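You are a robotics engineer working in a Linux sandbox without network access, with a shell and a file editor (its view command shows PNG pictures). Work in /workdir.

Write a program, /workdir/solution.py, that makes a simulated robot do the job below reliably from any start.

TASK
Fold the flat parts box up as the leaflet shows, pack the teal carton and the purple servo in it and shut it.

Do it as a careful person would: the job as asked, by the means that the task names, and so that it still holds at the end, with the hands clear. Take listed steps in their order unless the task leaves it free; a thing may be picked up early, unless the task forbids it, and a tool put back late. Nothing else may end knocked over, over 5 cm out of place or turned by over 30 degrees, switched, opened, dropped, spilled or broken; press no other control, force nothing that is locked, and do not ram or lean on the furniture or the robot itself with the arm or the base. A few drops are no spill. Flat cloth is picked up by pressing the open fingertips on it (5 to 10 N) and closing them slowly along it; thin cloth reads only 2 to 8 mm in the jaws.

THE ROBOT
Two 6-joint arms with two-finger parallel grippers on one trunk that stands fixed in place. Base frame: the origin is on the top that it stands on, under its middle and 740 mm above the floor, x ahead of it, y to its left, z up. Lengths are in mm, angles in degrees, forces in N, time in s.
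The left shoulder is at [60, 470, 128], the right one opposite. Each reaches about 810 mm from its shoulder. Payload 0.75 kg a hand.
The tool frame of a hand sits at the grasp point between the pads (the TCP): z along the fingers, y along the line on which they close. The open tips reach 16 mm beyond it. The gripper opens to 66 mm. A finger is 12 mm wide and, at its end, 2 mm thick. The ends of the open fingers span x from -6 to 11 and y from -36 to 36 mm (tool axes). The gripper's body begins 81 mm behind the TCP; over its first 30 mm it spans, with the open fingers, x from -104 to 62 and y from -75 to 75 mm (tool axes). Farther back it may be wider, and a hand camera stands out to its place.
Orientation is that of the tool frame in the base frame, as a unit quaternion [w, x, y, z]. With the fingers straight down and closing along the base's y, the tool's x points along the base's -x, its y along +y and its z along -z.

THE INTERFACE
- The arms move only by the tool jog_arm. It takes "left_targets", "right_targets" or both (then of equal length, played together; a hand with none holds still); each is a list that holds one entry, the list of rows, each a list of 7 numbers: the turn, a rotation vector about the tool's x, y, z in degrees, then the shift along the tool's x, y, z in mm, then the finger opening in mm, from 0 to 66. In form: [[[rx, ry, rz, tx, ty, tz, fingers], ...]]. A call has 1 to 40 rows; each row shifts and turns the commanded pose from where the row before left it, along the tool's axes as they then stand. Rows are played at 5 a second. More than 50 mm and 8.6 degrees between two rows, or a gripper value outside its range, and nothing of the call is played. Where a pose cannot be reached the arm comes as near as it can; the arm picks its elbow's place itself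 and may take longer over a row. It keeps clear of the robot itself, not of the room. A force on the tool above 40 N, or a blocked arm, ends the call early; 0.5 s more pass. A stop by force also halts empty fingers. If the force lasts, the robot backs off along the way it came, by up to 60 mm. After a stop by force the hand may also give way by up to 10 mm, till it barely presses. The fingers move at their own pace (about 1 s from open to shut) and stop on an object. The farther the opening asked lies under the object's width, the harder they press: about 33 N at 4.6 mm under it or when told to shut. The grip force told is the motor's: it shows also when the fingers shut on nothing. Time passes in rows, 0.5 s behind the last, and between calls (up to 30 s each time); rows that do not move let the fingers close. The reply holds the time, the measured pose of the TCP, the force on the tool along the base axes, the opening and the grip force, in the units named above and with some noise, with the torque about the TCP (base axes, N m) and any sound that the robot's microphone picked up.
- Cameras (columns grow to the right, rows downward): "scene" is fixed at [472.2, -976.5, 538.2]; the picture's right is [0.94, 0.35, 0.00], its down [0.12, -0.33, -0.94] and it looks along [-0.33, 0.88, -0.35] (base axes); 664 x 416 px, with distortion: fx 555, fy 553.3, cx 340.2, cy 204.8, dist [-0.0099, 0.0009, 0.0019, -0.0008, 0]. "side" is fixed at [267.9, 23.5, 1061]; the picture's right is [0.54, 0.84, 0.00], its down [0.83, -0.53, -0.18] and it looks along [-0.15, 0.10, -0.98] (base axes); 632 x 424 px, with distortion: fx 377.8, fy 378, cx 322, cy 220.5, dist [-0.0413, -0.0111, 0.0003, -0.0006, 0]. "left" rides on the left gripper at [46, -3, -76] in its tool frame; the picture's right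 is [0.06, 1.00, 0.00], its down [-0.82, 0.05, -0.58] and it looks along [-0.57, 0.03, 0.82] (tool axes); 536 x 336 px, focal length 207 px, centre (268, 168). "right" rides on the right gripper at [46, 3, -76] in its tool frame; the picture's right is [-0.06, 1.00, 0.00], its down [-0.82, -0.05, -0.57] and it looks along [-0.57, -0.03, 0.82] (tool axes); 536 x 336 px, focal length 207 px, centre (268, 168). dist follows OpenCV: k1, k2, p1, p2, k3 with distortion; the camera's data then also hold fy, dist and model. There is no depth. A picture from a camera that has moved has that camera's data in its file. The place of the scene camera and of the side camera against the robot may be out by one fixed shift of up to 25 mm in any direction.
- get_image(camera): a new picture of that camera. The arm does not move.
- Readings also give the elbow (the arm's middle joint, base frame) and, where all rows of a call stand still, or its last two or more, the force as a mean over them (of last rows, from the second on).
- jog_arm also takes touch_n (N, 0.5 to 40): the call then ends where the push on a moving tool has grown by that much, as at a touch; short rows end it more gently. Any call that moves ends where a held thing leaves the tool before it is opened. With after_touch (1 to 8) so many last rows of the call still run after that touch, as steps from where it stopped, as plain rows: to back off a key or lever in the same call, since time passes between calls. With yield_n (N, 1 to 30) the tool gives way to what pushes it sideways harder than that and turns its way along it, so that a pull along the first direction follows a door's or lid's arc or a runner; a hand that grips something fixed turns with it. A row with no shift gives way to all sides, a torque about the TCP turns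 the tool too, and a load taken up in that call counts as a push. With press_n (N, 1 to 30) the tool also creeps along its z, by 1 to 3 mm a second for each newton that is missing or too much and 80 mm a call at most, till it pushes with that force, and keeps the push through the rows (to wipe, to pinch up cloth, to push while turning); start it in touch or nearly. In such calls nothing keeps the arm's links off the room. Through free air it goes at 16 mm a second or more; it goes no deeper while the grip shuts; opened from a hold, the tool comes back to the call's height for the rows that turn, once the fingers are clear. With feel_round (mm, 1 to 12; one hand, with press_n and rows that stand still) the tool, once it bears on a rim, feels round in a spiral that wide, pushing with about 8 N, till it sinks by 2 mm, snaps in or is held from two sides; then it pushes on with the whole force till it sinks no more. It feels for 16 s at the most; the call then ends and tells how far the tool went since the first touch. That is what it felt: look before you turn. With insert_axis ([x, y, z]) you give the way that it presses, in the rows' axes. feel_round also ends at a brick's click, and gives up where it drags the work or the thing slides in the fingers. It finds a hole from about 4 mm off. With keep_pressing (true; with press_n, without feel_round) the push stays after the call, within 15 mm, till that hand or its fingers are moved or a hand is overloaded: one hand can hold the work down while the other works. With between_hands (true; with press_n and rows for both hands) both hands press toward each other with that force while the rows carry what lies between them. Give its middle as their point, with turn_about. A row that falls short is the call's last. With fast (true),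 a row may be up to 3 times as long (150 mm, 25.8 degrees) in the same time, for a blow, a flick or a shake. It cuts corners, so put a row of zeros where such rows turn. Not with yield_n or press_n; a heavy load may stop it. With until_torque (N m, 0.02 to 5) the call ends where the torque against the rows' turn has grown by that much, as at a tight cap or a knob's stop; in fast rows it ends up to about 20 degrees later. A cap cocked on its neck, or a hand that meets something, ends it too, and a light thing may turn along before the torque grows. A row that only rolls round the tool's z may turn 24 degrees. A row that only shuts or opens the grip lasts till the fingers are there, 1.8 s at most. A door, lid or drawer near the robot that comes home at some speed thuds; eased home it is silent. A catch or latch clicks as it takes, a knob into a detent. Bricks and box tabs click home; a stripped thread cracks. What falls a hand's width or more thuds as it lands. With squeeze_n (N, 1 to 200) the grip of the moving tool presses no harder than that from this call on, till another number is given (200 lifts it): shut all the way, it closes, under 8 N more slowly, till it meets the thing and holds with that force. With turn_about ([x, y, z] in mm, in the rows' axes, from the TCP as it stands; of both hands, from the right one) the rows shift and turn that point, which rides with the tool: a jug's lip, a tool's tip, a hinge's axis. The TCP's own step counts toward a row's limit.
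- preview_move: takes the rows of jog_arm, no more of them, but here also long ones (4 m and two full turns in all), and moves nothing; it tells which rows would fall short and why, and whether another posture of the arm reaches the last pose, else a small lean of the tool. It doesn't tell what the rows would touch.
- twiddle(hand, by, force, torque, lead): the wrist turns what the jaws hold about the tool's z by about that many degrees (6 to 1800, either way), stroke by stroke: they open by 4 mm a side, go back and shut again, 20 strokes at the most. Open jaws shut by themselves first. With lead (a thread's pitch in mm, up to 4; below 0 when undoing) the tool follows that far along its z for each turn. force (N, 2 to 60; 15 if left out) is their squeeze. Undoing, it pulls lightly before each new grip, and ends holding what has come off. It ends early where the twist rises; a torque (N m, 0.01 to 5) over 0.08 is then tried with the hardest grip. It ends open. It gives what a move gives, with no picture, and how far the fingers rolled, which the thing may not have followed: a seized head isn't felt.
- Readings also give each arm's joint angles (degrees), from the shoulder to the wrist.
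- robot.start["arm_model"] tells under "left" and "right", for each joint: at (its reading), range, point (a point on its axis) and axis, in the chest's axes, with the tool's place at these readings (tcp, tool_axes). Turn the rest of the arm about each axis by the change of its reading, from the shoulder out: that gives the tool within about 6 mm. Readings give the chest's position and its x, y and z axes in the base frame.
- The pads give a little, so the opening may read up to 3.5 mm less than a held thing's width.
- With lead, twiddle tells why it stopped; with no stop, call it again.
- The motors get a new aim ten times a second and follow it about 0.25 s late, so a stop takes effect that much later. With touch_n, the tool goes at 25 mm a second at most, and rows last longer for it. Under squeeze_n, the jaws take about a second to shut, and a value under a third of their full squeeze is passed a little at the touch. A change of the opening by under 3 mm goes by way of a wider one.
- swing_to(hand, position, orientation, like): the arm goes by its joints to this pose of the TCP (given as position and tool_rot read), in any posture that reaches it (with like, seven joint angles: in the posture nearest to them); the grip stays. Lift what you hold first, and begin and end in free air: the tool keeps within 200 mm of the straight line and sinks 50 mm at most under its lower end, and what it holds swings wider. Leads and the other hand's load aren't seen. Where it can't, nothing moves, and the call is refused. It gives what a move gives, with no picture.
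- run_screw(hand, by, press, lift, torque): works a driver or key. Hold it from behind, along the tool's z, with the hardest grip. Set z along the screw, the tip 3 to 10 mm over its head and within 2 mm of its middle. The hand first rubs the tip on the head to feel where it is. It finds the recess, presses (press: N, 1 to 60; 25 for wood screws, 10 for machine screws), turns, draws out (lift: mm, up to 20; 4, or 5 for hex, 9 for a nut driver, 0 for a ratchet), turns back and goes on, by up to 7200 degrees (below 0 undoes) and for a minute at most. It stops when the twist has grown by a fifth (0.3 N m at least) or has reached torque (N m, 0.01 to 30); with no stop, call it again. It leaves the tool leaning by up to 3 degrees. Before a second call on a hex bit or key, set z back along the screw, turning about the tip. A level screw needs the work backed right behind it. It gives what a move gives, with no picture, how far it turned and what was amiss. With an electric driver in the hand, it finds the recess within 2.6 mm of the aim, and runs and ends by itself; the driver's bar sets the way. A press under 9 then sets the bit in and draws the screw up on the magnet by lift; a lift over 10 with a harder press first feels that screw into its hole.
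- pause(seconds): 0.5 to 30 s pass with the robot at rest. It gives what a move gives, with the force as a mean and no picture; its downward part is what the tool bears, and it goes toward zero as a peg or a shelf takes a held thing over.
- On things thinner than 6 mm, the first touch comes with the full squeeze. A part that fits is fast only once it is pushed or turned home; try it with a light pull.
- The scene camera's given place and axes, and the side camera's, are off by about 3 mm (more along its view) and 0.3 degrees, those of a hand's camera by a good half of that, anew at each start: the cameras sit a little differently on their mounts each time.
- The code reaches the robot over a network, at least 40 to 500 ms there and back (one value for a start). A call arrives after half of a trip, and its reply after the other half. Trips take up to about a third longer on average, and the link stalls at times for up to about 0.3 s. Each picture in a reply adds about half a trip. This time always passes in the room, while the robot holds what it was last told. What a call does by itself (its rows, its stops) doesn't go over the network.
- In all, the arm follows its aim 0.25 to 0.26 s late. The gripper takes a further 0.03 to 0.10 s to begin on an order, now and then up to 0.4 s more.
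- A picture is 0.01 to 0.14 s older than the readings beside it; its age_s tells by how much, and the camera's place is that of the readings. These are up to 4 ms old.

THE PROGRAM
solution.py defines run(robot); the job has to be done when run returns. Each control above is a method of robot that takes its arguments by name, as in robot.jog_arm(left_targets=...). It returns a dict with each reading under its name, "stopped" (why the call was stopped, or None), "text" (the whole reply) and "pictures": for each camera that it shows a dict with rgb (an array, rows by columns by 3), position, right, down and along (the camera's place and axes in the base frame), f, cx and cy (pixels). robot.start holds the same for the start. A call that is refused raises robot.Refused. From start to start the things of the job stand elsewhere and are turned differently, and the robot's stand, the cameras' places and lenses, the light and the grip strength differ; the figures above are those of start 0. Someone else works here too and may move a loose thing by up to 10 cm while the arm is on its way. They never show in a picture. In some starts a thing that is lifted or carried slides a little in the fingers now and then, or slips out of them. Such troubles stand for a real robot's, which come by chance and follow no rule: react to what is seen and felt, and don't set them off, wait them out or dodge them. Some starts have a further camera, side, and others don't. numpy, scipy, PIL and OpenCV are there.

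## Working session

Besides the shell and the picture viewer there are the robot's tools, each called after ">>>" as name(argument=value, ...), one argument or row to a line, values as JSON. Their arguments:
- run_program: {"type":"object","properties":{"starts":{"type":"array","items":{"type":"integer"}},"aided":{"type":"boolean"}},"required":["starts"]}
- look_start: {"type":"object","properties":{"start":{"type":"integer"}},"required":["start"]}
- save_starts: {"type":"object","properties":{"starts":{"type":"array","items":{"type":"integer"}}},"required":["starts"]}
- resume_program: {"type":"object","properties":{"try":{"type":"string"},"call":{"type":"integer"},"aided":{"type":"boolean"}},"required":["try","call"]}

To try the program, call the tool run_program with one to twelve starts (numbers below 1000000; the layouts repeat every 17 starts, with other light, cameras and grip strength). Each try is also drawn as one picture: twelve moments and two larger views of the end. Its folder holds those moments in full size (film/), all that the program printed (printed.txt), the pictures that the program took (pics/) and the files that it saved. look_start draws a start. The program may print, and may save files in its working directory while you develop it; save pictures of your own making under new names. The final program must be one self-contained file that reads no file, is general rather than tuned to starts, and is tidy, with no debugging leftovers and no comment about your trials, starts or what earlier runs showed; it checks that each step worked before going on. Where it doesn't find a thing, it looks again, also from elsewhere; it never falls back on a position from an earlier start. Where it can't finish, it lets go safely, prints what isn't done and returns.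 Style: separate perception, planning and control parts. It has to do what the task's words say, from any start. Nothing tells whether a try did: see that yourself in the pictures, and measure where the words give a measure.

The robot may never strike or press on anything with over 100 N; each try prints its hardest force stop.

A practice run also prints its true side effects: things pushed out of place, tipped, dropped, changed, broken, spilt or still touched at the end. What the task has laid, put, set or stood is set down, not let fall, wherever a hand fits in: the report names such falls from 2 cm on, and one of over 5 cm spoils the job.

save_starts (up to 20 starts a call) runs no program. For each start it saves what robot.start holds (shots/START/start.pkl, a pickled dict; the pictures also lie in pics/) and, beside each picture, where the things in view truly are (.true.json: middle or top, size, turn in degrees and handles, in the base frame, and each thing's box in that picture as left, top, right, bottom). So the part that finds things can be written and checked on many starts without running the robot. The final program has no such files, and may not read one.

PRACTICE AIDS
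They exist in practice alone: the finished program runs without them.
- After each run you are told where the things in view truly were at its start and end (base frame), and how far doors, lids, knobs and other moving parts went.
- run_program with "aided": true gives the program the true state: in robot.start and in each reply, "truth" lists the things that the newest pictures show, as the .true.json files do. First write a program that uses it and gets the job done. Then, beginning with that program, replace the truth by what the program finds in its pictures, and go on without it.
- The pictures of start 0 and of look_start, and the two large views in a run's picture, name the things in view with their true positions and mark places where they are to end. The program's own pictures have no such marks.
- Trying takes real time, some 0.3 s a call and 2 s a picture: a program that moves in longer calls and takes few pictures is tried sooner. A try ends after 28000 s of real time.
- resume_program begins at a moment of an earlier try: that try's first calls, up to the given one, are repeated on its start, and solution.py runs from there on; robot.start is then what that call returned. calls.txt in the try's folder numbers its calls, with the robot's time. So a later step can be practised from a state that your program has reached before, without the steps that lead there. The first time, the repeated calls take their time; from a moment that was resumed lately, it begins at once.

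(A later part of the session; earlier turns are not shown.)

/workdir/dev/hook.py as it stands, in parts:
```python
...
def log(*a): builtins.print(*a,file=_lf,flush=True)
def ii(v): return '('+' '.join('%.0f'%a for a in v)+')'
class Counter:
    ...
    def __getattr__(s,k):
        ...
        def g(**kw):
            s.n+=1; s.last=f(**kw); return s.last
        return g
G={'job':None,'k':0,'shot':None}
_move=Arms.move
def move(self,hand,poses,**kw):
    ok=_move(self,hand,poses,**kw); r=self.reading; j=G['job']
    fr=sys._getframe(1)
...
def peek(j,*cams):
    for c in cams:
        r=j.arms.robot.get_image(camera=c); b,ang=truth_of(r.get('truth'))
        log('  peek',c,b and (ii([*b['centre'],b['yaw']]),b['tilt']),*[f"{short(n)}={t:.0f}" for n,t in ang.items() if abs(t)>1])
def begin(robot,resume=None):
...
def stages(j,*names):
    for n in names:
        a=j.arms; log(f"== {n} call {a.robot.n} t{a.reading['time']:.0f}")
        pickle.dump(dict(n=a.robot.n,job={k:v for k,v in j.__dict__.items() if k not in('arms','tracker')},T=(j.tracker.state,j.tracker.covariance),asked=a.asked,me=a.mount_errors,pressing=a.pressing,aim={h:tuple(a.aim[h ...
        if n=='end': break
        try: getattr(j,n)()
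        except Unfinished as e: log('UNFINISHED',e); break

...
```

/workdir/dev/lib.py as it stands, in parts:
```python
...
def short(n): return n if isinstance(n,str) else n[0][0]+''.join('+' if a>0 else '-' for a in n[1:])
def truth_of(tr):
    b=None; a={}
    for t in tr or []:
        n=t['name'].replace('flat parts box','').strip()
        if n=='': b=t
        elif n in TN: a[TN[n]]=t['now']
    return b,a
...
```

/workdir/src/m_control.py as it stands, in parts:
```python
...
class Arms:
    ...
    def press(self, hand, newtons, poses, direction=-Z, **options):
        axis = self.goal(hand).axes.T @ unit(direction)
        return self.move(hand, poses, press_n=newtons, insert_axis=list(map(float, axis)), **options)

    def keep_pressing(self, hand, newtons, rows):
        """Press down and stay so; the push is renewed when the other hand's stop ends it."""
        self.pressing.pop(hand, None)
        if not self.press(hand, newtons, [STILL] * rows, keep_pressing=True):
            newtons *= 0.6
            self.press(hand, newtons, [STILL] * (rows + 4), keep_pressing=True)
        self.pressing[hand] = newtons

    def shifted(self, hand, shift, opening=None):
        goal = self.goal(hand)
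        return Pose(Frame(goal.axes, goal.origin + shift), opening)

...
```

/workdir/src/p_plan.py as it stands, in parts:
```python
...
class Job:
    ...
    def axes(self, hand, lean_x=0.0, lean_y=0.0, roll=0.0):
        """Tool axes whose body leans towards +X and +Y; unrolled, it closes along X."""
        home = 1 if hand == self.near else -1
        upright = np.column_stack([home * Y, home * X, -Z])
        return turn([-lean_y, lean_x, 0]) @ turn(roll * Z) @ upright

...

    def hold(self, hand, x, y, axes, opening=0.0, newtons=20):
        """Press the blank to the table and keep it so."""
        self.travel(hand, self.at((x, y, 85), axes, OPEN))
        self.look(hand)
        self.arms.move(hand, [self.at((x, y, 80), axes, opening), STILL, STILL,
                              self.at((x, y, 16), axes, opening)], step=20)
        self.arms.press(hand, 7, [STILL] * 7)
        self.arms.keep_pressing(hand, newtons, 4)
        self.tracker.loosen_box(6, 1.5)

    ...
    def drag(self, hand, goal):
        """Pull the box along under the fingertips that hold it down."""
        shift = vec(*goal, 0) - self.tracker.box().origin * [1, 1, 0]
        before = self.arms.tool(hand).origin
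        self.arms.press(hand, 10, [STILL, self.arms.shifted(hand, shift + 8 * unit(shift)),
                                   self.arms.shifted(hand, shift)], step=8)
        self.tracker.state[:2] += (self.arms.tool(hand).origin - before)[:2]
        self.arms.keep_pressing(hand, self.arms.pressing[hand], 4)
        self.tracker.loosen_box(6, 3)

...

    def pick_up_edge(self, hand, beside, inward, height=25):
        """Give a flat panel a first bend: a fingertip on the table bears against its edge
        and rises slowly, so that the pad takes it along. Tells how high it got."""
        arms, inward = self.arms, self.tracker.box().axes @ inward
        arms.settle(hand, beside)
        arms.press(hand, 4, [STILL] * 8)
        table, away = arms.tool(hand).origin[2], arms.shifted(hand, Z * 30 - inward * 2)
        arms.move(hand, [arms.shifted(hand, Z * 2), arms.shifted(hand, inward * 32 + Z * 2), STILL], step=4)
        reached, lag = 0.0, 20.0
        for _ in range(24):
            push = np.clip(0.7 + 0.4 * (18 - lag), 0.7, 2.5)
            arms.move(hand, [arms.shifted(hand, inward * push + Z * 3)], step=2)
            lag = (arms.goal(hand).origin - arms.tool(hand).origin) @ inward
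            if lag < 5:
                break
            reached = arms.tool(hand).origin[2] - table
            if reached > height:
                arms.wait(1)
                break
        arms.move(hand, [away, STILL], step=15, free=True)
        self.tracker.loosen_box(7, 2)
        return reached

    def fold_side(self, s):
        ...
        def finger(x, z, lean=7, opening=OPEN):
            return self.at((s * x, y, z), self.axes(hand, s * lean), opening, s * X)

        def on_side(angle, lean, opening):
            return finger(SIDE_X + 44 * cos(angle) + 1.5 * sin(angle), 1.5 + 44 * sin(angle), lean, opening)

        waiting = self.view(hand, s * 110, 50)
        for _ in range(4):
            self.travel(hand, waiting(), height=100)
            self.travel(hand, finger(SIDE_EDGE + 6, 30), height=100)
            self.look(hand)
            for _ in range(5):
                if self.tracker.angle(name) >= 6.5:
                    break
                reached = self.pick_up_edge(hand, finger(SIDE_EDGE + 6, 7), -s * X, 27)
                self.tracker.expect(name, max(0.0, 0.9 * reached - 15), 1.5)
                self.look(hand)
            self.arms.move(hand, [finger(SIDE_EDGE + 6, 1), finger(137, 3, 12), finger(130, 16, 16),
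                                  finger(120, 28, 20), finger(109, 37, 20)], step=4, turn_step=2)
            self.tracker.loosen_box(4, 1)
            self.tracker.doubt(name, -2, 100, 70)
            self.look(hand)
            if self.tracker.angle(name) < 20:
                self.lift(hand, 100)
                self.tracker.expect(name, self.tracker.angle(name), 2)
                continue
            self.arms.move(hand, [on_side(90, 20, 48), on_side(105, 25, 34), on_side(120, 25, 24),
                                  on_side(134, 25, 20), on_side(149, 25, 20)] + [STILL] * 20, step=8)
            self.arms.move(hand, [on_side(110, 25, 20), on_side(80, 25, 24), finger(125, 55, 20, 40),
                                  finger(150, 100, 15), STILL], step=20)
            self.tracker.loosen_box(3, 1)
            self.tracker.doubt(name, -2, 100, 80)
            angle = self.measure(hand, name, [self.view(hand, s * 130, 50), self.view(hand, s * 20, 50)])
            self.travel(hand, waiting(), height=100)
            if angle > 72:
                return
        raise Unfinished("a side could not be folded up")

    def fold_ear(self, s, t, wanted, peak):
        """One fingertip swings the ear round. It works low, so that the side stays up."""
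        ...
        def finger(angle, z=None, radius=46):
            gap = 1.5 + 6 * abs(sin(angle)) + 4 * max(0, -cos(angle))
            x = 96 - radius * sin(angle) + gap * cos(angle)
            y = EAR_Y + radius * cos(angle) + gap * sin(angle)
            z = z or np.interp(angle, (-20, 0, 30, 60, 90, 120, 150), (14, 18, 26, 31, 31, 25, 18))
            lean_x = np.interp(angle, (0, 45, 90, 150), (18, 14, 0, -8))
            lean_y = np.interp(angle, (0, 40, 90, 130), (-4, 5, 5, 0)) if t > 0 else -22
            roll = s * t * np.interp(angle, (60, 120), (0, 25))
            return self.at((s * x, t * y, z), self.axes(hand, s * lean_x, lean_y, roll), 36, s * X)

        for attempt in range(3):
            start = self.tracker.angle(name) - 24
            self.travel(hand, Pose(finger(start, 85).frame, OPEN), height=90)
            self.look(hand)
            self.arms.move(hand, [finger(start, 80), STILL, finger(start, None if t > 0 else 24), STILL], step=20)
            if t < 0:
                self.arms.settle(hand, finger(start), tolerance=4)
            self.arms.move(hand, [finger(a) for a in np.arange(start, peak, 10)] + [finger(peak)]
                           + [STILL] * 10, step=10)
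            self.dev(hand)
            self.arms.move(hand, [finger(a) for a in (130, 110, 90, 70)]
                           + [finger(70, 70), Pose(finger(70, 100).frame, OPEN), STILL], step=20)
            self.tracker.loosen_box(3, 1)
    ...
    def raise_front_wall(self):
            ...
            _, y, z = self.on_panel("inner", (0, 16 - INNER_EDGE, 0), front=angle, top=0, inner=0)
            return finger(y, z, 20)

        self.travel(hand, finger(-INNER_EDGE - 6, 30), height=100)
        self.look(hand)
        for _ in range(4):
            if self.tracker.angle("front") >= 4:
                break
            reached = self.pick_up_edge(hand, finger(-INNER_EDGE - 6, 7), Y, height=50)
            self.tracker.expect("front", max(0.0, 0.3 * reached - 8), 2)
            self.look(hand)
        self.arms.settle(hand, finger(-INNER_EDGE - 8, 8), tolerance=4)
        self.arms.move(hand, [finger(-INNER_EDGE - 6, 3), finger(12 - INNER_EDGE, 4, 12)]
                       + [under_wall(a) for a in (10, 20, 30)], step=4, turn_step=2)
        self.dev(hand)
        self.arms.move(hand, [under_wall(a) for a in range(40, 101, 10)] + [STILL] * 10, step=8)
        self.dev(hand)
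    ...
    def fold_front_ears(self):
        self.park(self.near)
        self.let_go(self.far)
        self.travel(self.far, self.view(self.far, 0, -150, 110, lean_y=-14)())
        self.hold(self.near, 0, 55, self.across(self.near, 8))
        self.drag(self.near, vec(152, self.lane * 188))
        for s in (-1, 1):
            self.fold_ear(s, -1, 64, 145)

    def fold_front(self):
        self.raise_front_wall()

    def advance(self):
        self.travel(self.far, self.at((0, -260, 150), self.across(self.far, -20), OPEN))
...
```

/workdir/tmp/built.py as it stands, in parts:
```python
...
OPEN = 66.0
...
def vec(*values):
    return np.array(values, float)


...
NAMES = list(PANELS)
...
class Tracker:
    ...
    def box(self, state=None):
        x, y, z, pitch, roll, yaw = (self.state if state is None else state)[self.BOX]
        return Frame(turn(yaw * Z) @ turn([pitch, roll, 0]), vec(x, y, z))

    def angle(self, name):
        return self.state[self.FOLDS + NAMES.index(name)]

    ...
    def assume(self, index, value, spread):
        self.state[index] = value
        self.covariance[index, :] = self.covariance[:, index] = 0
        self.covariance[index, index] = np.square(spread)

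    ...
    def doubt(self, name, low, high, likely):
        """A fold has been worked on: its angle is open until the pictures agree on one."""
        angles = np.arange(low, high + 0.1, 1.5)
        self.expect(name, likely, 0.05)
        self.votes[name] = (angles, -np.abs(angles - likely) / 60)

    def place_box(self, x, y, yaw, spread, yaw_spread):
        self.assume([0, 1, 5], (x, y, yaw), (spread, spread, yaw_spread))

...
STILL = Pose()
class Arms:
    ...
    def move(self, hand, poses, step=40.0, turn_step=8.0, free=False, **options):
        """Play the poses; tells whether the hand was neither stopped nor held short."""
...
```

>>> run_program(
  starts=[4,12],
  aided=true,
)

```text
start 4: the program ran to its end; ended at 223 s after 138 calls; force stops 0; side effects: post box is still touched; picture: runs/034_start4/film.png
truly, at the start (base frame, mm): flat parts box middle [182.0, -202.0, 2.0], turned -176.0 degrees; teal carton middle [59.0, 181.0, 8.0], turned -84.0 degrees; flat parts box inside top [182.0, -204.0, 3.0], turned -176.0 degrees; purple servo middle [138.0, 244.0, 10.0], turned -82.0 degrees; flat parts box left front ear middle [294.0, -86.0, 2.0], turned to -0.0 degrees (shut 90.0, open 0.0); red t-shirt middle [337.0, 247.0, 40.0]; flat parts box inner wall middle [169.0, -27.0, 2.0], turned to -0.0 degrees (shut 90.0, open 0.0); box leaflet middle [470.0, -198.0, 133.0], turned -81.0 degrees; flat parts box wall top middle [172.0, -59.0, 2.0], turned to -0.0 degrees (shut 90.0, open 0.0); white basket middle [325.0, 265.0, 30.0], turned -90.0 degrees; flat parts box front wall middle [174.0, -91.0, 2.0], turned to -0.0 degrees (shut 90.0, open 0.0); flat parts box left side middle [303.0, -193.0, 2.0], turned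 to 0.0 degrees (shut 90.0, open 0.0); flat parts box left back ear middle [310.0, -300.0, 2.0], turned to 0.0 degrees (shut 90.0, open 0.0); flat parts box back wall middle [191.0, -312.0, 2.0], turned to -0.0 degrees (shut 90.0, open 0.0); flat parts box left lid wing middle [308.0, -413.0, 2.0], turned to 0.0 degrees (shut 90.0, open 0.0); flat parts box lid middle [198.0, -418.0, 2.0], turned to 0.0 degrees (shut 90.0, open 0.0)
truly, at the end (base frame, mm): flat parts box middle [153.0, -178.0, 1.0], turned -176.0 degrees; teal carton middle [59.0, 181.0, 8.0], turned -84.0 degrees; flat parts box inside top [154.0, -180.0, 3.0], turned -176.0 degrees; purple servo middle [138.0, 244.0, 10.0], turned -82.0 degrees; flat parts box back wall middle [161.0, -289.0, 2.0], turned to 0.2 degrees (shut 90.0, open 0.0); flat parts box left back ear middle [233.0, -256.0, 38.0], turned to 80.8 degrees (shut 90.0, open 0.0); flat parts box right back ear middle [85.0, -266.0, 39.0], turned to 81.7 degrees (shut 90.0, open 0.0); flat parts box right front ear middle [46.0, -78.0, 29.0], turned to 1.3 degrees (shut 90.0, open 0.0); flat parts box left side middle [254.0, -172.0, 29.0], turned to 70.8 degrees (shut 90.0, open 0.0); flat parts box right side middle [52.0, -185.0, 29.0], turned to 70.4 degrees (shut 90.0, open 0.0); flat parts box front wall middle [146.0, -68.0, 2.0], turned to 0.1 degrees (shut 90.0, open 0.0); flat parts box wall top middle [144.0, -36.0, 2.0], turned to -0.0 degrees (shut 90.0, open 0.0); flat parts box inner wall middle [141.0, -4.0, 2.0], turned to -0.0 degrees (shut 90.0, open 0.0); flat parts box left front ear middle [221.0, -91.0, 38.0], turned to 81.1 degrees (shut 90.0, open 0.0); flat parts box lid middle [168.0, -394.0, 2.0], turned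 to -0.2 degrees (shut 90.0, open 0.0); flat parts box left lid wing middle [278.0, -390.0, 2.0], turned to 0.1 degrees (shut 90.0, open 0.0)
truly, parts that move: flat parts box left front ear turns from 90 (shut) to 0 (open) degrees: -0 at the start, -12 to 148 on the way, 81.1 at the end; flat parts box inner wall turns from 90 (shut) to 0 (open) degrees: -0 at the start, -0 to -0 on the way, -0 at the end; flat parts box wall top turns from 90 (shut) to 0 (open) degrees: -0 at the start, -0 to -0 on the way, -0 at the end; flat parts box front wall turns from 90 (shut) to 0 (open) degrees: -0 at the start, -0 to 1 on the way, 0.1 at the end; flat parts box left side turns from 90 (shut) to 0 (open) degrees: 0 at the start, 0 to 140.6 on the way, 70.8 at the end; flat parts box left back ear turns from 90 (shut) to 0 (open) degrees: 0 at the start, -12 to 146.9 on the way, 80.8 at the end; flat parts box back wall turns from 90 (shut) to 0 (open) degrees: -0 at the start, -0.4 to 0.2 on the way, 0.2 at the end; flat parts box left lid wing turns from 90 (shut) to 0 (open) degrees: 0 at the start, 0 to 0.1 on the way, 0.1 at the end

start 12: the program ran to its end; ended at 222 s after 118 calls; force stops 0; side effects: post box is still touched; picture: runs/034_start12/film.png
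truly, at the start (base frame, mm): flat parts box middle [150.0, -128.0, 2.0], turned 172.0 degrees; teal carton middle [18.0, 239.0, 8.0], turned 15.0 degrees; flat parts box inside top [150.0, -130.0, 3.0], turned 172.0 degrees; purple servo middle [119.0, 213.0, 10.0], turned -28.0 degrees; red t-shirt middle [337.0, 247.0, 40.0]; flat parts box left side middle [270.0, -146.0, 2.0], turned to 0.0 degrees (shut 90.0, open 0.0); box leaflet middle [475.0, -232.0, 133.0], turned -89.0 degrees; flat parts box left front ear middle [285.0, -40.0, 2.0], turned to -0.0 degrees (shut 90.0, open 0.0); white basket middle [325.0, 265.0, 30.0], turned -90.0 degrees; flat parts box left back ear middle [254.0, -253.0, 2.0], turned to 0.0 degrees (shut 90.0, open 0.0); flat parts box front wall middle [167.0, -19.0, 2.0], turned to -0.0 degrees (shut 90.0, open 0.0); flat parts box wall top middle [171.0, 13.0, 2.0], turned to -0.0 degrees (shut 90.0, open 0.0); flat parts box inner wall middle [176.0, 45.0, 2.0], turned to -0.0 degrees (shut 90.0, open 0.0); flat parts box back wall middle [134.0, -238.0, 2.0], turned to -0.0 degrees (shut 90.0, open 0.0); flat parts box left lid wing middle [226.0, -362.0, 2.0], turned to 0.0 degrees (shut 90.0, open 0.0); flat parts box right side middle [31.0, -111.0, 2.0], turned to -0.0 degrees (shut 90.0, open 0.0)
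truly, at the end (base frame, mm): flat parts box middle [156.0, -177.0, 1.0], turned 175.0 degrees; teal carton middle [18.0, 239.0, 8.0], turned 15.0 degrees; flat parts box inside top [156.0, -179.0, 3.0], turned 175.0 degrees; purple servo middle [119.0, 213.0, 10.0], turned -28.0 degrees; flat parts box back wall middle [147.0, -287.0, 2.0], turned to 0.2 degrees (shut 90.0, open 0.0); flat parts box right back ear middle [76.0, -253.0, 39.0], turned to 81.7 degrees (shut 90.0, open 0.0); flat parts box right front ear middle [64.0, -61.0, 29.0], turned to -0.6 degrees (shut 90.0, open 0.0); flat parts box left back ear middle [225.0, -265.0, 39.0], turned to 81.3 degrees (shut 90.0, open 0.0); flat parts box right side middle [55.0, -168.0, 29.0], turned to 70.2 degrees (shut 90.0, open 0.0); flat parts box left side middle [259.0, -185.0, 28.0], turned to 67.7 degrees (shut 90.0, open 0.0); flat parts box front wall middle [166.0, -66.0, 2.0], turned to 0.2 degrees (shut 90.0, open 0.0); flat parts box wall top middle [168.0, -34.0, 2.0], turned to -0.1 degrees (shut 90.0, open 0.0); flat parts box inner wall middle [171.0, -2.0, 2.0], turned to -0.0 degrees (shut 90.0, open 0.0); flat parts box lid middle [139.0, -392.0, 2.0], turned to -0.1 degrees (shut 90.0, open 0.0); flat parts box left front ear middle [239.0, -99.0, 39.0], turned to 78.1 degrees (shut 90.0, open 0.0); flat parts box right lid wing middle [29.0, -387.0, 2.0], turned to 0.0 degrees (shut 90.0, open 0.0)
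truly, parts that move: flat parts box left side turns from 90 (shut) to 0 (open) degrees: 0 at the start, 0 to 138.3 on the way, 67.7 at the end; flat parts box left front ear turns from 90 (shut) to 0 (open) degrees: -0 at the start, -7.3 to 140.7 on the way, 78.1 at the end; flat parts box left back ear turns from 90 (shut) to 0 (open) degrees: 0 at the start, -7.3 to 146.4 on the way, 81.3 at the end; flat parts box front wall turns from 90 (shut) to 0 (open) degrees: -0 at the start, -0 to 1 on the way, 0.2 at the end; flat parts box wall top turns from 90 (shut) to 0 (open) degrees: -0 at the start, -0.1 to -0 on the way, -0.1 at the end; flat parts box inner wall turns from 90 (shut) to 0 (open) degrees: -0 at the start, -0 to -0 on the way, -0 at the end; flat parts box back wall turns from 90 (shut) to 0 (open) degrees: -0 at the start, -0.3 to 0.3 on the way, 0.2 at the end; flat parts box left lid wing turns from 90 (shut) to 0 (open) degrees: 0 at the start, 0 to 0.1 on the way, 0.1 at the end
```

```bash
cd /workdir; W=190 dev/L | awk '/== prepare/{p=0} /runs|== fold_front_e/{p=1} p'
```

```text
/workdir/runs/034_start12
#1 from_truth69 F (-16 -392 205) lag(-1 1 0) F(-6 5 4) g66 
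== fold_front_ears call 88 t168
 L16r 39/86 (145 -174 175) T(148 -168 175) e++=82/87
#96 keep_pressing629 N (-1 52 3) lag(-0 -3 4) F(2 8 25) g0 
#97 drag735 N (-9 65 3) lag(-0 -4 4) F(4 10 22) g0 
#98 keep_pressing629 N (-1 52 2) lag(-0 -4 4) F(4 11 28) g0 
 L17l 57/131 (158 -181 175) T(156 -178 175) e++=82/87
#101 fold_ear859 F (-102 -119 31) lag(-1 1 1) F(-1 2 4) g36 
#103 fold_ear862 F (-45 -38 16) lag(1 0 -4) F(5 -16 -1) g36 
 now T(156 -178 1 175 0) e--=141 e++=82 s+=70
#105 fold_ear865 F (-36 -100 83) lag(2 0 -19) F(-1 1 -7) g66 
 L18l 45/115 (157 -180 175) T(156 -178 175) s-=68/70 e--=78/82[5] e++=82/87
#107 travel699 F (79 -115 81) lag(0 0 0) F(-1 14 -0) g66 q(91 20 91 -15 47 6) left hand out of reach, approached as far as the arm can: row 4 (row 4: the arm would meet the robot's body; s
 L19l 56/128 (156 -178 174) T(156 -177 175) e++=82/86
#109 fold_ear859 F (77 -111 89) lag(0 0 0) F(-1 4 -4) g36 q(91 20 92 -15 46 7) left hand out of reach, approached as far as the arm can: row 1 (row 1: the arm would meet the robot's body; s
#110 settle613 F (77 -111 89) lag(0 0 0) F(-1 2 -4) g36 q(91 20 92 -15 46 7) left hand out of reach, approached as far as the arm can: row 1 (row 1: the arm would meet the robot's body; s
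#111 fold_ear862 F (77 -111 89) lag(0 0 0) F(-2 4 -3) g36 q(91 20 92 -15 46 7) left hand out of reach, approached as far as the arm can: row 1 (row 1: the arm would meet the robot's body; s
 now T(156 -177 1 175 0) s-=68 e--=78
#113 fold_ear865 F (42 -101 95) lag(5 -1 -7) F(0 2 -7) g66 
 L20l 48/114 (155 -180 174) T(156 -177 175) e+-=-1/-0[2] e++=82/86
 L21l 53/117 (155 -180 174) T(156 -177 175) e+-=-1/1[4] e++=82/86
#117 travel699 F (83 -114 89) lag(0 0 0) F(-3 14 -1) g66 q(91 20 91 -11 47 3) left hand out of reach, approached as far as the arm can: row 3 (row 3: the arm would meet the robot's body; s
UNFINISHED dev: too many failed moves
 peek scene ('(156 -177 1 175)', 0) e++=82 e-+=81 s+=70 s-=68 e--=78
118 222.1 s get_image
/workdir/runs/034_start4
#1 from_truth69 F (-68 -454 204) lag(2 3 -0) F(-3 7 2) g66 
== fold_front_ears call 108 t175
 L19r 43/95 (146 -175 184) T(147 -170 -176)
#116 keep_pressing629 N (-3 53 3) lag(-3 -3 4) F(0 4 18) g0 
#117 drag735 N (-8 65 3) lag(-3 -4 4) F(5 11 25) g0 
#118 keep_pressing629 N (-3 52 3) lag(-4 -4 4) F(6 11 31) g0 
 L20l 68/148 (160 -185 184) T(153 -180 -176)
#121 fold_ear859 F (-101 -117 28) lag(0 2 -2) F(-1 2 4) g36 
#123 fold_ear862 F (-46 -36 16) lag(0 1 -4) F(2 -9 2) g36 
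 now T(153 -179 1 -176 0) e--=148 e++=82 s+=70 e+-=1
#125 fold_ear865 F (-39 -103 82) lag(-1 -2 -21) F(-1 3 -7) g66 
 L21l 50/116 (156 -184 184) T(153 -179 -176) e--=81/84[5]
#127 travel699 F (63 -115 78) lag(0 0 0) F(2 15 -3) g66 q(95 26 85 -23 51 18) left hand out of reach, approached as far as the arm can: row 4 (row 4: the arm would meet the robot's body; s
 L22l 66/150 (155 -185 184) T(153 -179 -176)
#129 fold_ear859 F (55 -117 79) lag(0 0 0) F(3 14 -2) g36 q(95 25 85 -23 51 18) left hand out of reach, approached as far as the arm can: row 1 (row 1: the arm would meet the robot's body; s
#130 settle613 F (55 -117 79) lag(0 0 0) F(3 14 -4) g36 q(95 25 85 -23 51 18) left hand out of reach, approached as far as the arm can: row 1 (row 1: the arm would meet the robot's body; s
#131 fold_ear862 F (55 -118 79) lag(0 0 0) F(2 13 -2) g36 q(95 25 85 -23 51 18) left hand out of reach, approached as far as the arm can: row 1 (row 1: the arm would meet the robot's body; s
 now T(153 -179 1 -176 0) e--=81
#133 fold_ear865 F (39 -102 93) lag(1 -2 -9) F(0 2 -7) g66 
 L23l 49/104 (157 -185 184) T(153 -179 -176) e+-=1/-0[3]
 L24l 50/103 (157 -184 184) T(153 -179 -176) e+-=1/-0[6]
#137 travel699 F (84 -109 95) lag(0 0 0) F(2 14 -2) g66 q(96 25 82 -20 52 16) left hand out of reach, approached as far as the arm can: row 3 (row 3: the arm would meet the robot's body; s
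UNFINISHED dev: too many failed moves
 peek scene ('(153 -178 1 -176)', 0) e-+=81 e++=82 e+-=1 s-=71 s+=70 e--=81
138 223.0 s get_image
```

```bash
cd /workdir; python3 - <<'E'
s=open('src/p_plan.py').read()
s=s.replace("on_side(134, 25, 20), on_side(149, 25, 20)] + [STILL] * 20, step=8)","on_side(134, 25, 20), on_side(149, 25, 16), on_side(164, 25, 12)] + [STILL] * 12, step=8)")
s=s.replace("self.arms.move(hand, [on_side(110, 25, 20), on_side(80, 25, 24)","self.arms.move(hand, [on_side(135, 25, 16), on_side(110, 25, 20), on_side(80, 25, 24)")
s=s.replace("self.tracker.doubt(name, -2, 100, 80)","self.tracker.doubt(name, -2, 110, 85)")
s=s.replace("lean_x = np.interp(angle, (0, 45, 90, 150), (18, 14, 0, -8))","lean_x = np.interp(angle, (0, 45, 90, 150), (12, 10, 0, -8))")
s=s.replace("self.axes(hand, s * lean_x, lean_y, roll), 36, s * X)","self.axes(hand, s * lean_x, lean_y, roll),\n                           np.interp(angle, (10, 50), (OPEN, 36)), s * X)")
s=s.replace("start = self.tracker.angle(name) - 24","start = self.tracker.angle(name) - 20")
s=s.replace("self.arms.move(hand, [finger(start, 80), STILL, finger(start, None","self.arms.move(hand, [finger(start, 80), finger(start, None")
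s=s.replace('''        self.drag(self.near, vec(152, self.lane * 188))
        for s in (-1, 1):
            self.fold_ear(s, -1, 64, 145)
''','''        self.drag(self.near, vec(152, self.lane * 188))
        outer = int(self.lane)
        self.fold_ear(outer, -1, 64, 145)
        ear = self.tracker.box().axes @ vec(-outer * 116, -120, 0)
        self.drag(self.near, vec(76 - ear[0], self.lane * 185))
        self.fold_ear(-outer, -1, 64, 145)
        self.drag(self.near, vec(165, self.lane * 185))
''')
open('src/p_plan.py','w').write(s)
E
python3 -c "exec(open('/workdir/dev/lib.py').read())"
```

```text
(no output)
```

>>> run_program(
  starts=[4,12],
  aided=true,
)

```text
start 4: the program ran to its end; ended at 279 s after 170 calls; force stops 4, the hardest at 46 N; side effects: post box is still touched; post box inner is still touched; picture: runs/035_start4/film.png
truly, at the start (base frame, mm): flat parts box middle [182.0, -202.0, 2.0], turned -176.0 degrees; teal carton middle [59.0, 181.0, 8.0], turned -84.0 degrees; flat parts box inside top [182.0, -204.0, 3.0], turned -176.0 degrees; purple servo middle [138.0, 244.0, 10.0], turned -82.0 degrees; flat parts box left front ear middle [294.0, -86.0, 2.0], turned to -0.0 degrees (shut 90.0, open 0.0); red t-shirt middle [337.0, 247.0, 40.0]; flat parts box inner wall middle [169.0, -27.0, 2.0], turned to -0.0 degrees (shut 90.0, open 0.0); box leaflet middle [470.0, -198.0, 133.0], turned -81.0 degrees; flat parts box wall top middle [172.0, -59.0, 2.0], turned to -0.0 degrees (shut 90.0, open 0.0); white basket middle [325.0, 265.0, 30.0], turned -90.0 degrees; flat parts box front wall middle [174.0, -91.0, 2.0], turned to -0.0 degrees (shut 90.0, open 0.0); flat parts box left side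 middle [303.0, -193.0, 2.0], turned to 0.0 degrees (shut 90.0, open 0.0); flat parts box left back ear middle [310.0, -300.0, 2.0], turned to 0.0 degrees (shut 90.0, open 0.0); flat parts box back wall middle [191.0, -312.0, 2.0], turned to -0.0 degrees (shut 90.0, open 0.0); flat parts box left lid wing middle [308.0, -413.0, 2.0], turned to 0.0 degrees (shut 90.0, open 0.0); flat parts box lid middle [198.0, -418.0, 2.0], turned to 0.0 degrees (shut 90.0, open 0.0)
truly, at the end (base frame, mm): flat parts box middle [163.0, -177.0, 2.0], turned 176.0 degrees; teal carton middle [59.0, 181.0, 8.0], turned -84.0 degrees; flat parts box inside top [163.0, -179.0, 3.0], turned 176.0 degrees; purple servo middle [138.0, 244.0, 10.0], turned -82.0 degrees; flat parts box inner wall middle [175.0, -3.0, 2.0], turned to 0.2 degrees (shut 90.0, open 0.0); flat parts box wall top middle [173.0, -35.0, 2.0], turned to 0.3 degrees (shut 90.0, open 0.0); flat parts box back wall middle [156.0, -288.0, 2.0], turned to 0.1 degrees (shut 90.0, open 0.0); flat parts box front wall middle [171.0, -67.0, 2.0], turned to 0.1 degrees (shut 90.0, open 0.0); flat parts box right back ear middle [88.0, -253.0, 37.0], turned to 85.6 degrees (shut 90.0, open 0.0); flat parts box left back ear middle [228.0, -262.0, 37.0], turned to 86.2 degrees (shut 90.0, open 0.0); flat parts box left front ear middle [240.0, -98.0, 37.0], turned to 77.8 degrees (shut 90.0, open 0.0); flat parts box right side middle [65.0, -171.0, 30.0], turned to 75.4 degrees (shut 90.0, open 0.0); flat parts box left side middle [262.0, -184.0, 30.0], turned to 75.5 degrees (shut 90.0, open 0.0); flat parts box right front ear middle [98.0, -91.0, 37.0], turned to 82.3 degrees (shut 90.0, open 0.0); flat parts box lid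 middle [149.0, -393.0, 2.0], turned to -0.1 degrees (shut 90.0, open 0.0); flat parts box right lid wing middle [40.0, -389.0, 2.0], turned to 0.1 degrees (shut 90.0, open 0.0)
truly, parts that move: flat parts box left front ear turns from 90 (shut) to 0 (open) degrees: -0 at the start, -71.1 to 143.9 on the way, 77.8 at the end; flat parts box inner wall turns from 90 (shut) to 0 (open) degrees: -0 at the start, -0 to 0.3 on the way, 0.2 at the end; flat parts box wall top turns from 90 (shut) to 0 (open) degrees: -0 at the start, -0.1 to 0.3 on the way, 0.3 at the end; flat parts box front wall turns from 90 (shut) to 0 (open) degrees: -0 at the start, -0 to 1 on the way, 0.1 at the end; flat parts box left side turns from 90 (shut) to 0 (open) degrees: 0 at the start, 0 to 159.1 on the way, 75.5 at the end; flat parts box left back ear turns from 90 (shut) to 0 (open) degrees: 0 at the start, -71.1 to 157.6 on the way, 86.2 at the end; flat parts box back wall turns from 90 (shut) to 0 (open) degrees: -0 at the start, -0.5 to 0.3 on the way, 0.1 at the end; flat parts box left lid wing turns from 90 (shut) to 0 (open) degrees: 0 at the start, 0 to 0.1 on the way, 0.1 at the end

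start 12: the program ran to its end; ended at 270 s after 145 calls; force stops 4, the hardest at 66 N; side effects: post box is still touched; post box inner is still touched; picture: runs/035_start12/film.png
truly, at the start (base frame, mm): flat parts box middle [150.0, -128.0, 2.0], turned 172.0 degrees; teal carton middle [18.0, 239.0, 8.0], turned 15.0 degrees; flat parts box inside top [150.0, -130.0, 3.0], turned 172.0 degrees; purple servo middle [119.0, 213.0, 10.0], turned -28.0 degrees; red t-shirt middle [337.0, 247.0, 40.0]; flat parts box left side middle [270.0, -146.0, 2.0], turned to 0.0 degrees (shut 90.0, open 0.0); box leaflet middle [475.0, -232.0, 133.0], turned -89.0 degrees; flat parts box left front ear middle [285.0, -40.0, 2.0], turned to -0.0 degrees (shut 90.0, open 0.0); white basket middle [325.0, 265.0, 30.0], turned -90.0 degrees; flat parts box left back ear middle [254.0, -253.0, 2.0], turned to 0.0 degrees (shut 90.0, open 0.0); flat parts box front wall middle [167.0, -19.0, 2.0], turned to -0.0 degrees (shut 90.0, open 0.0); flat parts box wall top middle [171.0, 13.0, 2.0], turned to -0.0 degrees (shut 90.0, open 0.0); flat parts box inner wall middle [176.0, 45.0, 2.0], turned to -0.0 degrees (shut 90.0, open 0.0); flat parts box back wall middle [134.0, -238.0, 2.0], turned to -0.0 degrees (shut 90.0, open 0.0); flat parts box left lid wing middle [226.0, -362.0, 2.0], turned to 0.0 degrees (shut 90.0, open 0.0); flat parts box right side middle [31.0, -111.0, 2.0], turned to -0.0 degrees (shut 90.0, open 0.0)
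truly, at the end (base frame, mm): flat parts box middle [163.0, -182.0, 2.0], turned 172.0 degrees; teal carton middle [18.0, 239.0, 8.0], turned 15.0 degrees; flat parts box inside top [163.0, -184.0, 3.0], turned 172.0 degrees; purple servo middle [119.0, 213.0, 10.0], turned -28.0 degrees; flat parts box inner wall middle [187.0, -9.0, 2.0], turned to 0.1 degrees (shut 90.0, open 0.0); flat parts box wall top middle [183.0, -40.0, 2.0], turned to 0.1 degrees (shut 90.0, open 0.0); flat parts box back wall middle [148.0, -292.0, 2.0], turned to 0.1 degrees (shut 90.0, open 0.0); flat parts box front wall middle [178.0, -72.0, 2.0], turned to 0.0 degrees (shut 90.0, open 0.0); flat parts box right back ear middle [83.0, -254.0, 37.0], turned to 82.9 degrees (shut 90.0, open 0.0); flat parts box left back ear middle [228.0, -275.0, 40.0], turned to 80.4 degrees (shut 90.0, open 0.0); flat parts box right front ear middle [105.0, -89.0, 36.0], turned to 78.6 degrees (shut 90.0, open 0.0); flat parts box right side middle [66.0, -169.0, 30.0], turned to 76.5 degrees (shut 90.0, open 0.0); flat parts box left front ear middle [252.0, -108.0, 40.0], turned to 76.6 degrees (shut 90.0, open 0.0); flat parts box left side middle [266.0, -196.0, 28.0], turned to 65.5 degrees (shut 90.0, open 0.0); flat parts box lid middle [134.0, -396.0, 2.0], turned to -0.2 degrees (shut 90.0, open 0.0); flat parts box left lid wing middle [242.0, -414.0, 2.0], turned to 0.1 degrees (shut 90.0, open 0.0)
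truly, parts that move: flat parts box left side turns from 90 (shut) to 0 (open) degrees: 0 at the start, 0 to 136.2 on the way, 65.5 at the end; flat parts box left front ear turns from 90 (shut) to 0 (open) degrees: -0 at the start, -6 to 140.1 on the way, 76.6 at the end; flat parts box left back ear turns from 90 (shut) to 0 (open) degrees: 0 at the start, -5.9 to 146 on the way, 80.4 at the end; flat parts box front wall turns from 90 (shut) to 0 (open) degrees: -0 at the start, -0 to 0.4 on the way, 0 at the end; flat parts box wall top turns from 90 (shut) to 0 (open) degrees: -0 at the start, -0.1 to 0.1 on the way, 0.1 at the end; flat parts box inner wall turns from 90 (shut) to 0 (open) degrees: -0 at the start, -0 to 0.1 on the way, 0.1 at the end; flat parts box back wall turns from 90 (shut) to 0 (open) degrees: -0 at the start, -0.4 to 0.4 on the way, 0.1 at the end; flat parts box left lid wing turns from 90 (shut) to 0 (open) degrees: 0 at the start, 0 to 0.1 on the way, 0.1 at the end
```

```bash
cd /workdir; W=190 dev/L | awk '/== prepare/{p=0} /runs|== fold_front_e/{p=1} p'
```

```text
/workdir/runs/035_start12
#1 from_truth69 F (-16 -392 206) lag(-1 1 1) F(-6 5 4) g66 
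== fold_front_ears call 90 t167
 L17r 42/94 (147 -180 180) T(148 -176 -179)
#98 keep_pressing629 N (0 53 3) lag(0 -3 4) F(1 3 18) g0 
#99 drag735 N (-4 61 2) lag(0 -3 4) F(2 7 19) g0 
#100 keep_pressing629 N (0 53 2) lag(0 -3 4) F(4 10 26) g0 
 L18l 61/147 (157 -187 181) T(153 -182 -179)
#103 fold_ear860 F (-103 -120 40) lag(-19 1 9) F(-6 4 9) g66 
#107 fold_ear863 F (-42 -37 20) lag(4 0 0) F(4 -16 0) g36 
 now T(153 -181 1 -179 0) e--=140 e++=84 s+=80
#109 fold_ear866 F (-33 -102 85) lag(4 -2 -17) F(-1 3 -6) g66 
 L19l 47/114 (155 -184 181) T(153 -181 -179) e--=78/80[5]
#111 drag735 N (-37 54 2) lag(0 -6 4) F(-1 -3 9) g0 
#112 keep_pressing629 N (2 53 2) lag(0 -6 4) F(-0 -0 18) g0 
 L20l 59/138 (197 -181 181) T(194 -181 -180)
#115 fold_ear860 F (100 -107 39) lag(2 2 8) F(-0 2 5) g66 
#117 settle619 F (100 -108 30) lag(0 0 0) F(1 -1 6) g66 q(90 28 90 -15 41 12) left hand out of reach, approached as far as the arm can: row 1 (row 1: the arm would meet the robot's body; s
#118 fold_ear863 F (101 -108 30) lag(0 0 0) F(-0 -1 6) g66 q(90 28 90 -15 41 12) left hand out of reach, approached as far as the arm can: row 1 (row 1: the arm would meet the robot's body; 
 now T(195 -181 1 -180 0) e--=77
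#120 fold_ear866 F (38 -104 82) lag(1 -4 -20) F(-1 3 -7) g66 
 L21l 51/119 (211 -183 172) T(209 -180 172) s+=84/81 e+-=3/2[1]
 L22l 52/120 (210 -183 172) T(209 -180 172) e+-=3/4[4]
 L23l 66/169 (210 -182 171) T(209 -180 172)
#126 fold_ear860 F (80 -122 38) lag(0 1 7) F(0 2 5) g66 
#129 fold_ear863 F (47 -38 15) lag(-5 -5 -4) F(6 -16 1) g37 
 now T(209 -180 1 172 0) e+-=143
#131 fold_ear866 F (37 -103 84) lag(-1 -3 -18) F(-6 12 -2) g66 
 L24l 41/109 (208 -182 171) T(209 -180 172) s+=76/78 e+-=79/84[2]
 L25l 42/109 (208 -182 171) T(209 -180 172) e+-=79/84[5]
#135 drag735 N (45 66 2) lag(-1 -7 4) F(2 6 19) g0 
#136 keep_pressing629 N (1 54 2) lag(-1 -7 4) F(3 10 31) g0 
== fold_front call 136 t255
 L26l 17/47 (161 -185 172) T(162 -183 172) e+-=79/83
#143 keep_pressing629 N (0 52 3) lag(0 0 0) F(-1 2 0) g0 q(63 -8 145 6 36 55) stopped in row 3 (right hand): the force on the tool passed its limit 
#144 keep_pressing631 N (0 52 2) lag(0 0 0) F(-1 0 2) g0 q(63 -8 145 6 36 55) stopped in row 4 (right hand): the force on the tool passed its limit 
UNFINISHED dev: too many failed moves
 peek scene ('(163 -182 2 172)', 0) e++=83 e-+=80 e+-=79 s+=76 e--=77 s-=66
145 269.9 s get_image
/workdir/runs/035_start4
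#1 from_truth69 F (-68 -454 204) lag(2 3 -0) F(-3 7 2) g66 
== fold_front_ears call 106 t171
 L18r 42/92 (144 -176 184) T(147 -171 -176)
#114 keep_pressing629 N (-2 55 3) lag(-2 -1 4) F(1 2 19) g0 
#115 drag735 N (-9 65 3) lag(-2 -3 4) F(1 4 21) g0 
#116 keep_pressing629 N (-2 54 3) lag(-2 -3 4) F(3 8 28) g0 
 L19l 68/137 (160 -184 184) T(155 -179 -176)
#119 fold_ear860 F (-106 -97 33) lag(-1 3 2) F(-0 2 5) g66 
#121 fold_ear863 F (-45 -38 18) lag(2 -0 -2) F(1 -16 1) g36 
 now T(155 -178 1 -176 0) e--=144 s-=75 e++=86
#123 fold_ear866 F (-35 -102 82) lag(2 -2 -19) F(-0 2 -8) g66 
 L20l 51/119 (158 -184 184) T(155 -178 -176) s-=76/79 e--=79/85[4]
 L21l 53/117 (158 -184 184) T(155 -178 -176) e--=79/85[7]
#127 drag735 N (-38 60 4) lag(-0 -3 4) F(0 -2 11) g0 
#128 keep_pressing629 N (1 54 5) lag(0 0 0) F(1 1 -0) g0 q(54 -4 140 7 39 45) stopped in row 4 (right hand): the force on the tool passed its limit 
#129 keep_pressing631 N (-1 51 4) lag(-2 -3 4) F(5 7 28) g1 
 L22l 68/158 (194 -188 183) T(199 -179 -176) e--=78/85
#132 fold_ear860 F (101 -104 37) lag(-1 2 7) F(0 2 4) g66 
#135 fold_ear863 F (101 -105 21) lag(0 0 0) F(-0 2 5) g66 q(94 33 84 -24 44 19) left hand out of reach, approached as far as the arm can: row 2 (row 2: the arm would meet the robot's body; s
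 now T(199 -179 2 -176 0) e--=78
#137 fold_ear866 F (40 -106 79) lag(3 -6 -22) F(-0 2 -7) g66 
 L23l 55/122 (211 -186 175) T(211 -178 176) s+=85/82 e+-=-7/-2[-0]
 L24l 52/112 (211 -185 176) T(211 -178 176) e+-=-7/-2[2]
 L25l 50/105 (211 -185 176) T(211 -178 176) e+-=-7/-2[3]
 L26l 80/172 (210 -185 176) T(211 -178 176) e+-=-7/-2
#145 fold_ear860 F (84 -119 39) lag(-0 2 9) F(-0 2 5) g66 
#148 fold_ear863 F (48 -35 14) lag(-4 -2 -5) F(4 -18 0) g36 
 now T(210 -178 2 176 0) e+-=151 s+=78
#150 fold_ear866 F (38 -102 81) lag(-0 -2 -20) F(-1 3 -7) g66 
 L27l 44/107 (212 -183 176) T(210 -178 176) s+=75/80 e+-=83/86[4]
#152 drag735 N (50 57 4) lag(-4 -6 4) F(-2 -0 17) g0 
#153 keep_pressing629 N (3 53 3) lag(-4 -6 4) F(1 4 19) g0 
== fold_front call 153 t254
 L28l 20/52 (162 -184 177) T(161 -177 177) s+=75/79
#159 keep_pressing629 N (2 52 4) lag(0 0 0) F(1 1 3) g3 q(63 -8 145 7 35 54) stopped in row 4 (right hand): the force on the tool passed its limit 
#160 keep_pressing631 N (0 51 3) lag(-1 -1 4) F(4 10 32) g0 
#160 pick_up_edge784 F (-4 -168 -2) lag(-1 -2 -0) F(2 -7 0) g66 q(77 33 83 -1 60 72) 
 picked 0
 L29l 19/49 (163 -184 177) T(163 -177 177) s+=75/79 e+-=82/86
#169 keep_pressing629 N (0 51 3) lag(-0 -1 4) F(-0 2 5) g0 
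#169 pick_up_edge784 F (-4 -168 -1) lag(0 -0 0) F(-2 9 3) g66 q(77 33 84 -1 58 71) 
UNFINISHED dev: too many failed moves
 peek scene ('(163 -177 2 176)', 0) e++=86 e-+=86 e--=78 s+=75 s-=76 e+-=82
170 279.1 s get_image
```

```bash
cd /workdir; python3 - <<'E'
s=open('src/p_plan.py').read()
s=s.replace("on_side(149, 25, 16), on_side(164, 25, 12)] + [STILL] * 12, step=8)","on_side(149, 25, 20)] + [STILL] * 14, step=8)")
s=s.replace("[on_side(135, 25, 16), on_side(110, 25, 20)","[on_side(110, 25, 20)")
s=s.replace("vec(76 - ear[0]","vec(88 - ear[0]")
s=s.replace('''        self.arms.press(hand, 7, [STILL] * 7)
        self.arms.keep_pressing(hand, newtons, 4)
''','''        self.arms.keep_pressing(hand, newtons, 7)
''').replace("opening=0.0, newtons=20)","opening=0.0, newtons=14)")
s=s.replace("self.arms.keep_pressing(hand, self.arms.pressing[hand], 4)","self.arms.keep_pressing(hand, self.arms.pressing[hand], 0)")
s=s.replace("def pick_up_edge(self, hand, beside, inward, height=25):","def pick_up_edge(self, hand, beside, inward, height, bearing):")
s=s.replace('''        arms.move(hand, [arms.shifted(hand, Z * 2), arms.shifted(hand, inward * 32 + Z * 2), STILL], step=4)
        reached, lag = 0.0, 20.0
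''','''        if hand == self.near:
            arms.move(hand, [arms.shifted(hand, Z * 2), arms.shifted(hand, inward * (bearing + 14) + Z * 2), STILL], step=4)
        else:
            arms.press(hand, 2, [arms.shifted(hand, inward * (bearing + 12)), STILL], step=4)
        reached, lag = 0.0, bearing
''').replace("0.4 * (18 - lag)","0.4 * (bearing - lag)").replace("if lag < 5:","if lag < bearing / 4:")
s=s.replace("-s * X, 27)","-s * X, 27, 18)").replace("Y, height=50)","Y, 50, 12)")
open('src/p_plan.py','w').write(s)
s=open('src/m_control.py').read()
s=s.replace('''        if not self.press(hand, newtons, [STILL] * rows, keep_pressing=True):
            newtons *= 0.6
            self.press(hand, newtons, [STILL] * (rows + 4), keep_pressing=True)
''','''        if rows:
            self.press(hand, 7, [STILL] * rows)
        if not self.press(hand, newtons, [STILL] * 4, keep_pressing=True):
            newtons *= 0.6
            self.press(hand, newtons, [STILL] * 6, keep_pressing=True)
''')
open('src/m_control.py','w').write(s)
s=open('dev/hook.py').read()
s=s.replace('''            s.n+=1; s.last=f(**kw); return s.last''','''            s.n+=1; s.last=f(**kw)
            if s.last.get('stopped'): log(f'   !{s.n}',s.last['stopped'][:60])
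            for l in s.last['text'].split('\\n'):
                if 'sound' in l or 'click' in l: log('   SOUND',l[:100])
            return s.last''')
s+='''
def resync(j):
    A={}; B=None
    for c in('scene','left','right'):
        b,ang=truth_of(j.arms.robot.get_image(camera=c).get('truth')); A.update(ang); B=b or B
    j.tracker.place_box(*B['centre'][:2],B['yaw'],3,1)
    for n,t in A.items(): j.tracker.assume([18+NAMES.index(n)],t,2)
    G['ang']=dict(A); G['nowang']=dict(A)
    log('  resync',ii([*B['centre'],B['yaw']]),*[f"{short(n)}={t:.0f}" for n,t in A.items() if abs(t)>1])
'''
open('dev/hook.py','w').write(s)
E
cat > solution.py <<'E'
exec(open('/workdir/dev/hook.py').read())
def run(robot):
    G['cheat']=1; G['mute']=('slide_box','fold_side'); G['maxfails']=4
    j=begin(robot,('035_start4','fold_front')); resync(j)
    j.arms.keep_pressing(j.near,14,3)
    stages(j,'fold_front','advance','tuck_inner_wall','end'); peek(j,'scene')
E
python3 -c "exec(open('/workdir/dev/lib.py').read())"
```

```text
(no output)
```

>>> resume_program(
  try="035_start4",
  call=153,
  aided=true,
)

```text
start 4: the program ran to its end; ended at 400 s after 99 calls; force stops 6, the hardest at 56 N; side effects: post box is still touched; picture: runs/036_start4/film.png
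truly, at the start (base frame, mm): flat parts box middle [182.0, -202.0, 2.0], turned -176.0 degrees; teal carton middle [59.0, 181.0, 8.0], turned -84.0 degrees; flat parts box inside top [182.0, -204.0, 3.0], turned -176.0 degrees; purple servo middle [138.0, 244.0, 10.0], turned -82.0 degrees; flat parts box left front ear middle [294.0, -86.0, 2.0], turned to -0.0 degrees (shut 90.0, open 0.0); red t-shirt middle [337.0, 247.0, 40.0]; flat parts box inner wall middle [169.0, -27.0, 2.0], turned to -0.0 degrees (shut 90.0, open 0.0); box leaflet middle [470.0, -198.0, 133.0], turned -81.0 degrees; flat parts box wall top middle [172.0, -59.0, 2.0], turned to -0.0 degrees (shut 90.0, open 0.0); white basket middle [325.0, 265.0, 30.0], turned -90.0 degrees; flat parts box front wall middle [174.0, -91.0, 2.0], turned to -0.0 degrees (shut 90.0, open 0.0); flat parts box left side middle [303.0, -193.0, 2.0], turned to 0.0 degrees (shut 90.0, open 0.0); flat parts box left back ear middle [310.0, -300.0, 2.0], turned to 0.0 degrees (shut 90.0, open 0.0); flat parts box back wall middle [191.0, -312.0, 2.0], turned to -0.0 degrees (shut 90.0, open 0.0); flat parts box left lid wing middle [308.0, -413.0, 2.0], turned to 0.0 degrees (shut 90.0, open 0.0); flat parts box lid middle [198.0, -418.0, 2.0], turned to 0.0 degrees (shut 90.0, open 0.0)
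truly, at the end (base frame, mm): flat parts box middle [165.0, -169.0, 2.0], turned -174.0 degrees; teal carton middle [59.0, 181.0, 8.0], turned -84.0 degrees; flat parts box inside top [165.0, -171.0, 3.0], turned -174.0 degrees; purple servo middle [138.0, 244.0, 10.0], turned -82.0 degrees; flat parts box inner wall middle [147.0, 4.0, 7.0], turned to 0.2 degrees (shut 90.0, open 0.0); flat parts box back wall middle [177.0, -279.0, 2.0], turned to 0.2 degrees (shut 90.0, open 0.0); flat parts box right back ear middle [101.0, -256.0, 38.0], turned to 86.8 degrees (shut 90.0, open 0.0); flat parts box left back ear middle [242.0, -242.0, 36.0], turned to 85.0 degrees (shut 90.0, open 0.0); flat parts box wall top middle [150.0, -27.0, 2.0], turned to 8.6 degrees (shut 90.0, open 0.0); flat parts box front wall middle [153.0, -59.0, 2.0], turned to 0.2 degrees (shut 90.0, open 0.0); flat parts box right side middle [65.0, -180.0, 29.0], turned to 72.0 degrees (shut 90.0, open 0.0); flat parts box left side middle [262.0, -159.0, 30.0], turned to 78.5 degrees (shut 90.0, open 0.0); flat parts box right front ear middle [82.0, -90.0, 38.0], turned to 70.3 degrees (shut 90.0, open 0.0); flat parts box left front ear middle [226.0, -71.0, 35.0], turned to 64.1 degrees (shut 90.0, open 0.0); flat parts box lid middle [188.0, -384.0, 2.0], turned to -0.3 degrees (shut 90.0, open 0.0); flat parts box right lid wing middle [80.0, -399.0, 2.0], turned to 0.1 degrees (shut 90.0, open 0.0)
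truly, parts that move: flat parts box left front ear turns from 90 (shut) to 0 (open) degrees: -0 at the start, -72.1 to 146 on the way, 64.1 at the end; flat parts box inner wall turns from 90 (shut) to 0 (open) degrees: -0 at the start, -0.1 to 15 on the way, 0.2 at the end; flat parts box wall top turns from 90 (shut) to 0 (open) degrees: -0 at the start, -0.1 to 27.4 on the way, 8.6 at the end; flat parts box front wall turns from 90 (shut) to 0 (open) degrees: -0 at the start, -0.1 to 11.2 on the way, 0.2 at the end; flat parts box left side turns from 90 (shut) to 0 (open) degrees: 0 at the start, 0 to 159.3 on the way, 78.5 at the end; flat parts box left back ear turns from 90 (shut) to 0 (open) degrees: 0 at the start, -72 to 155.4 on the way, 85 at the end; flat parts box back wall turns from 90 (shut) to 0 (open) degrees: -0 at the start, -0.4 to 0.3 on the way, 0.2 at the end; flat parts box left lid wing turns from 90 (shut) to 0 (open) degrees: 0 at the start, 0 to 0.1 on the way, 0.1 at the end
```

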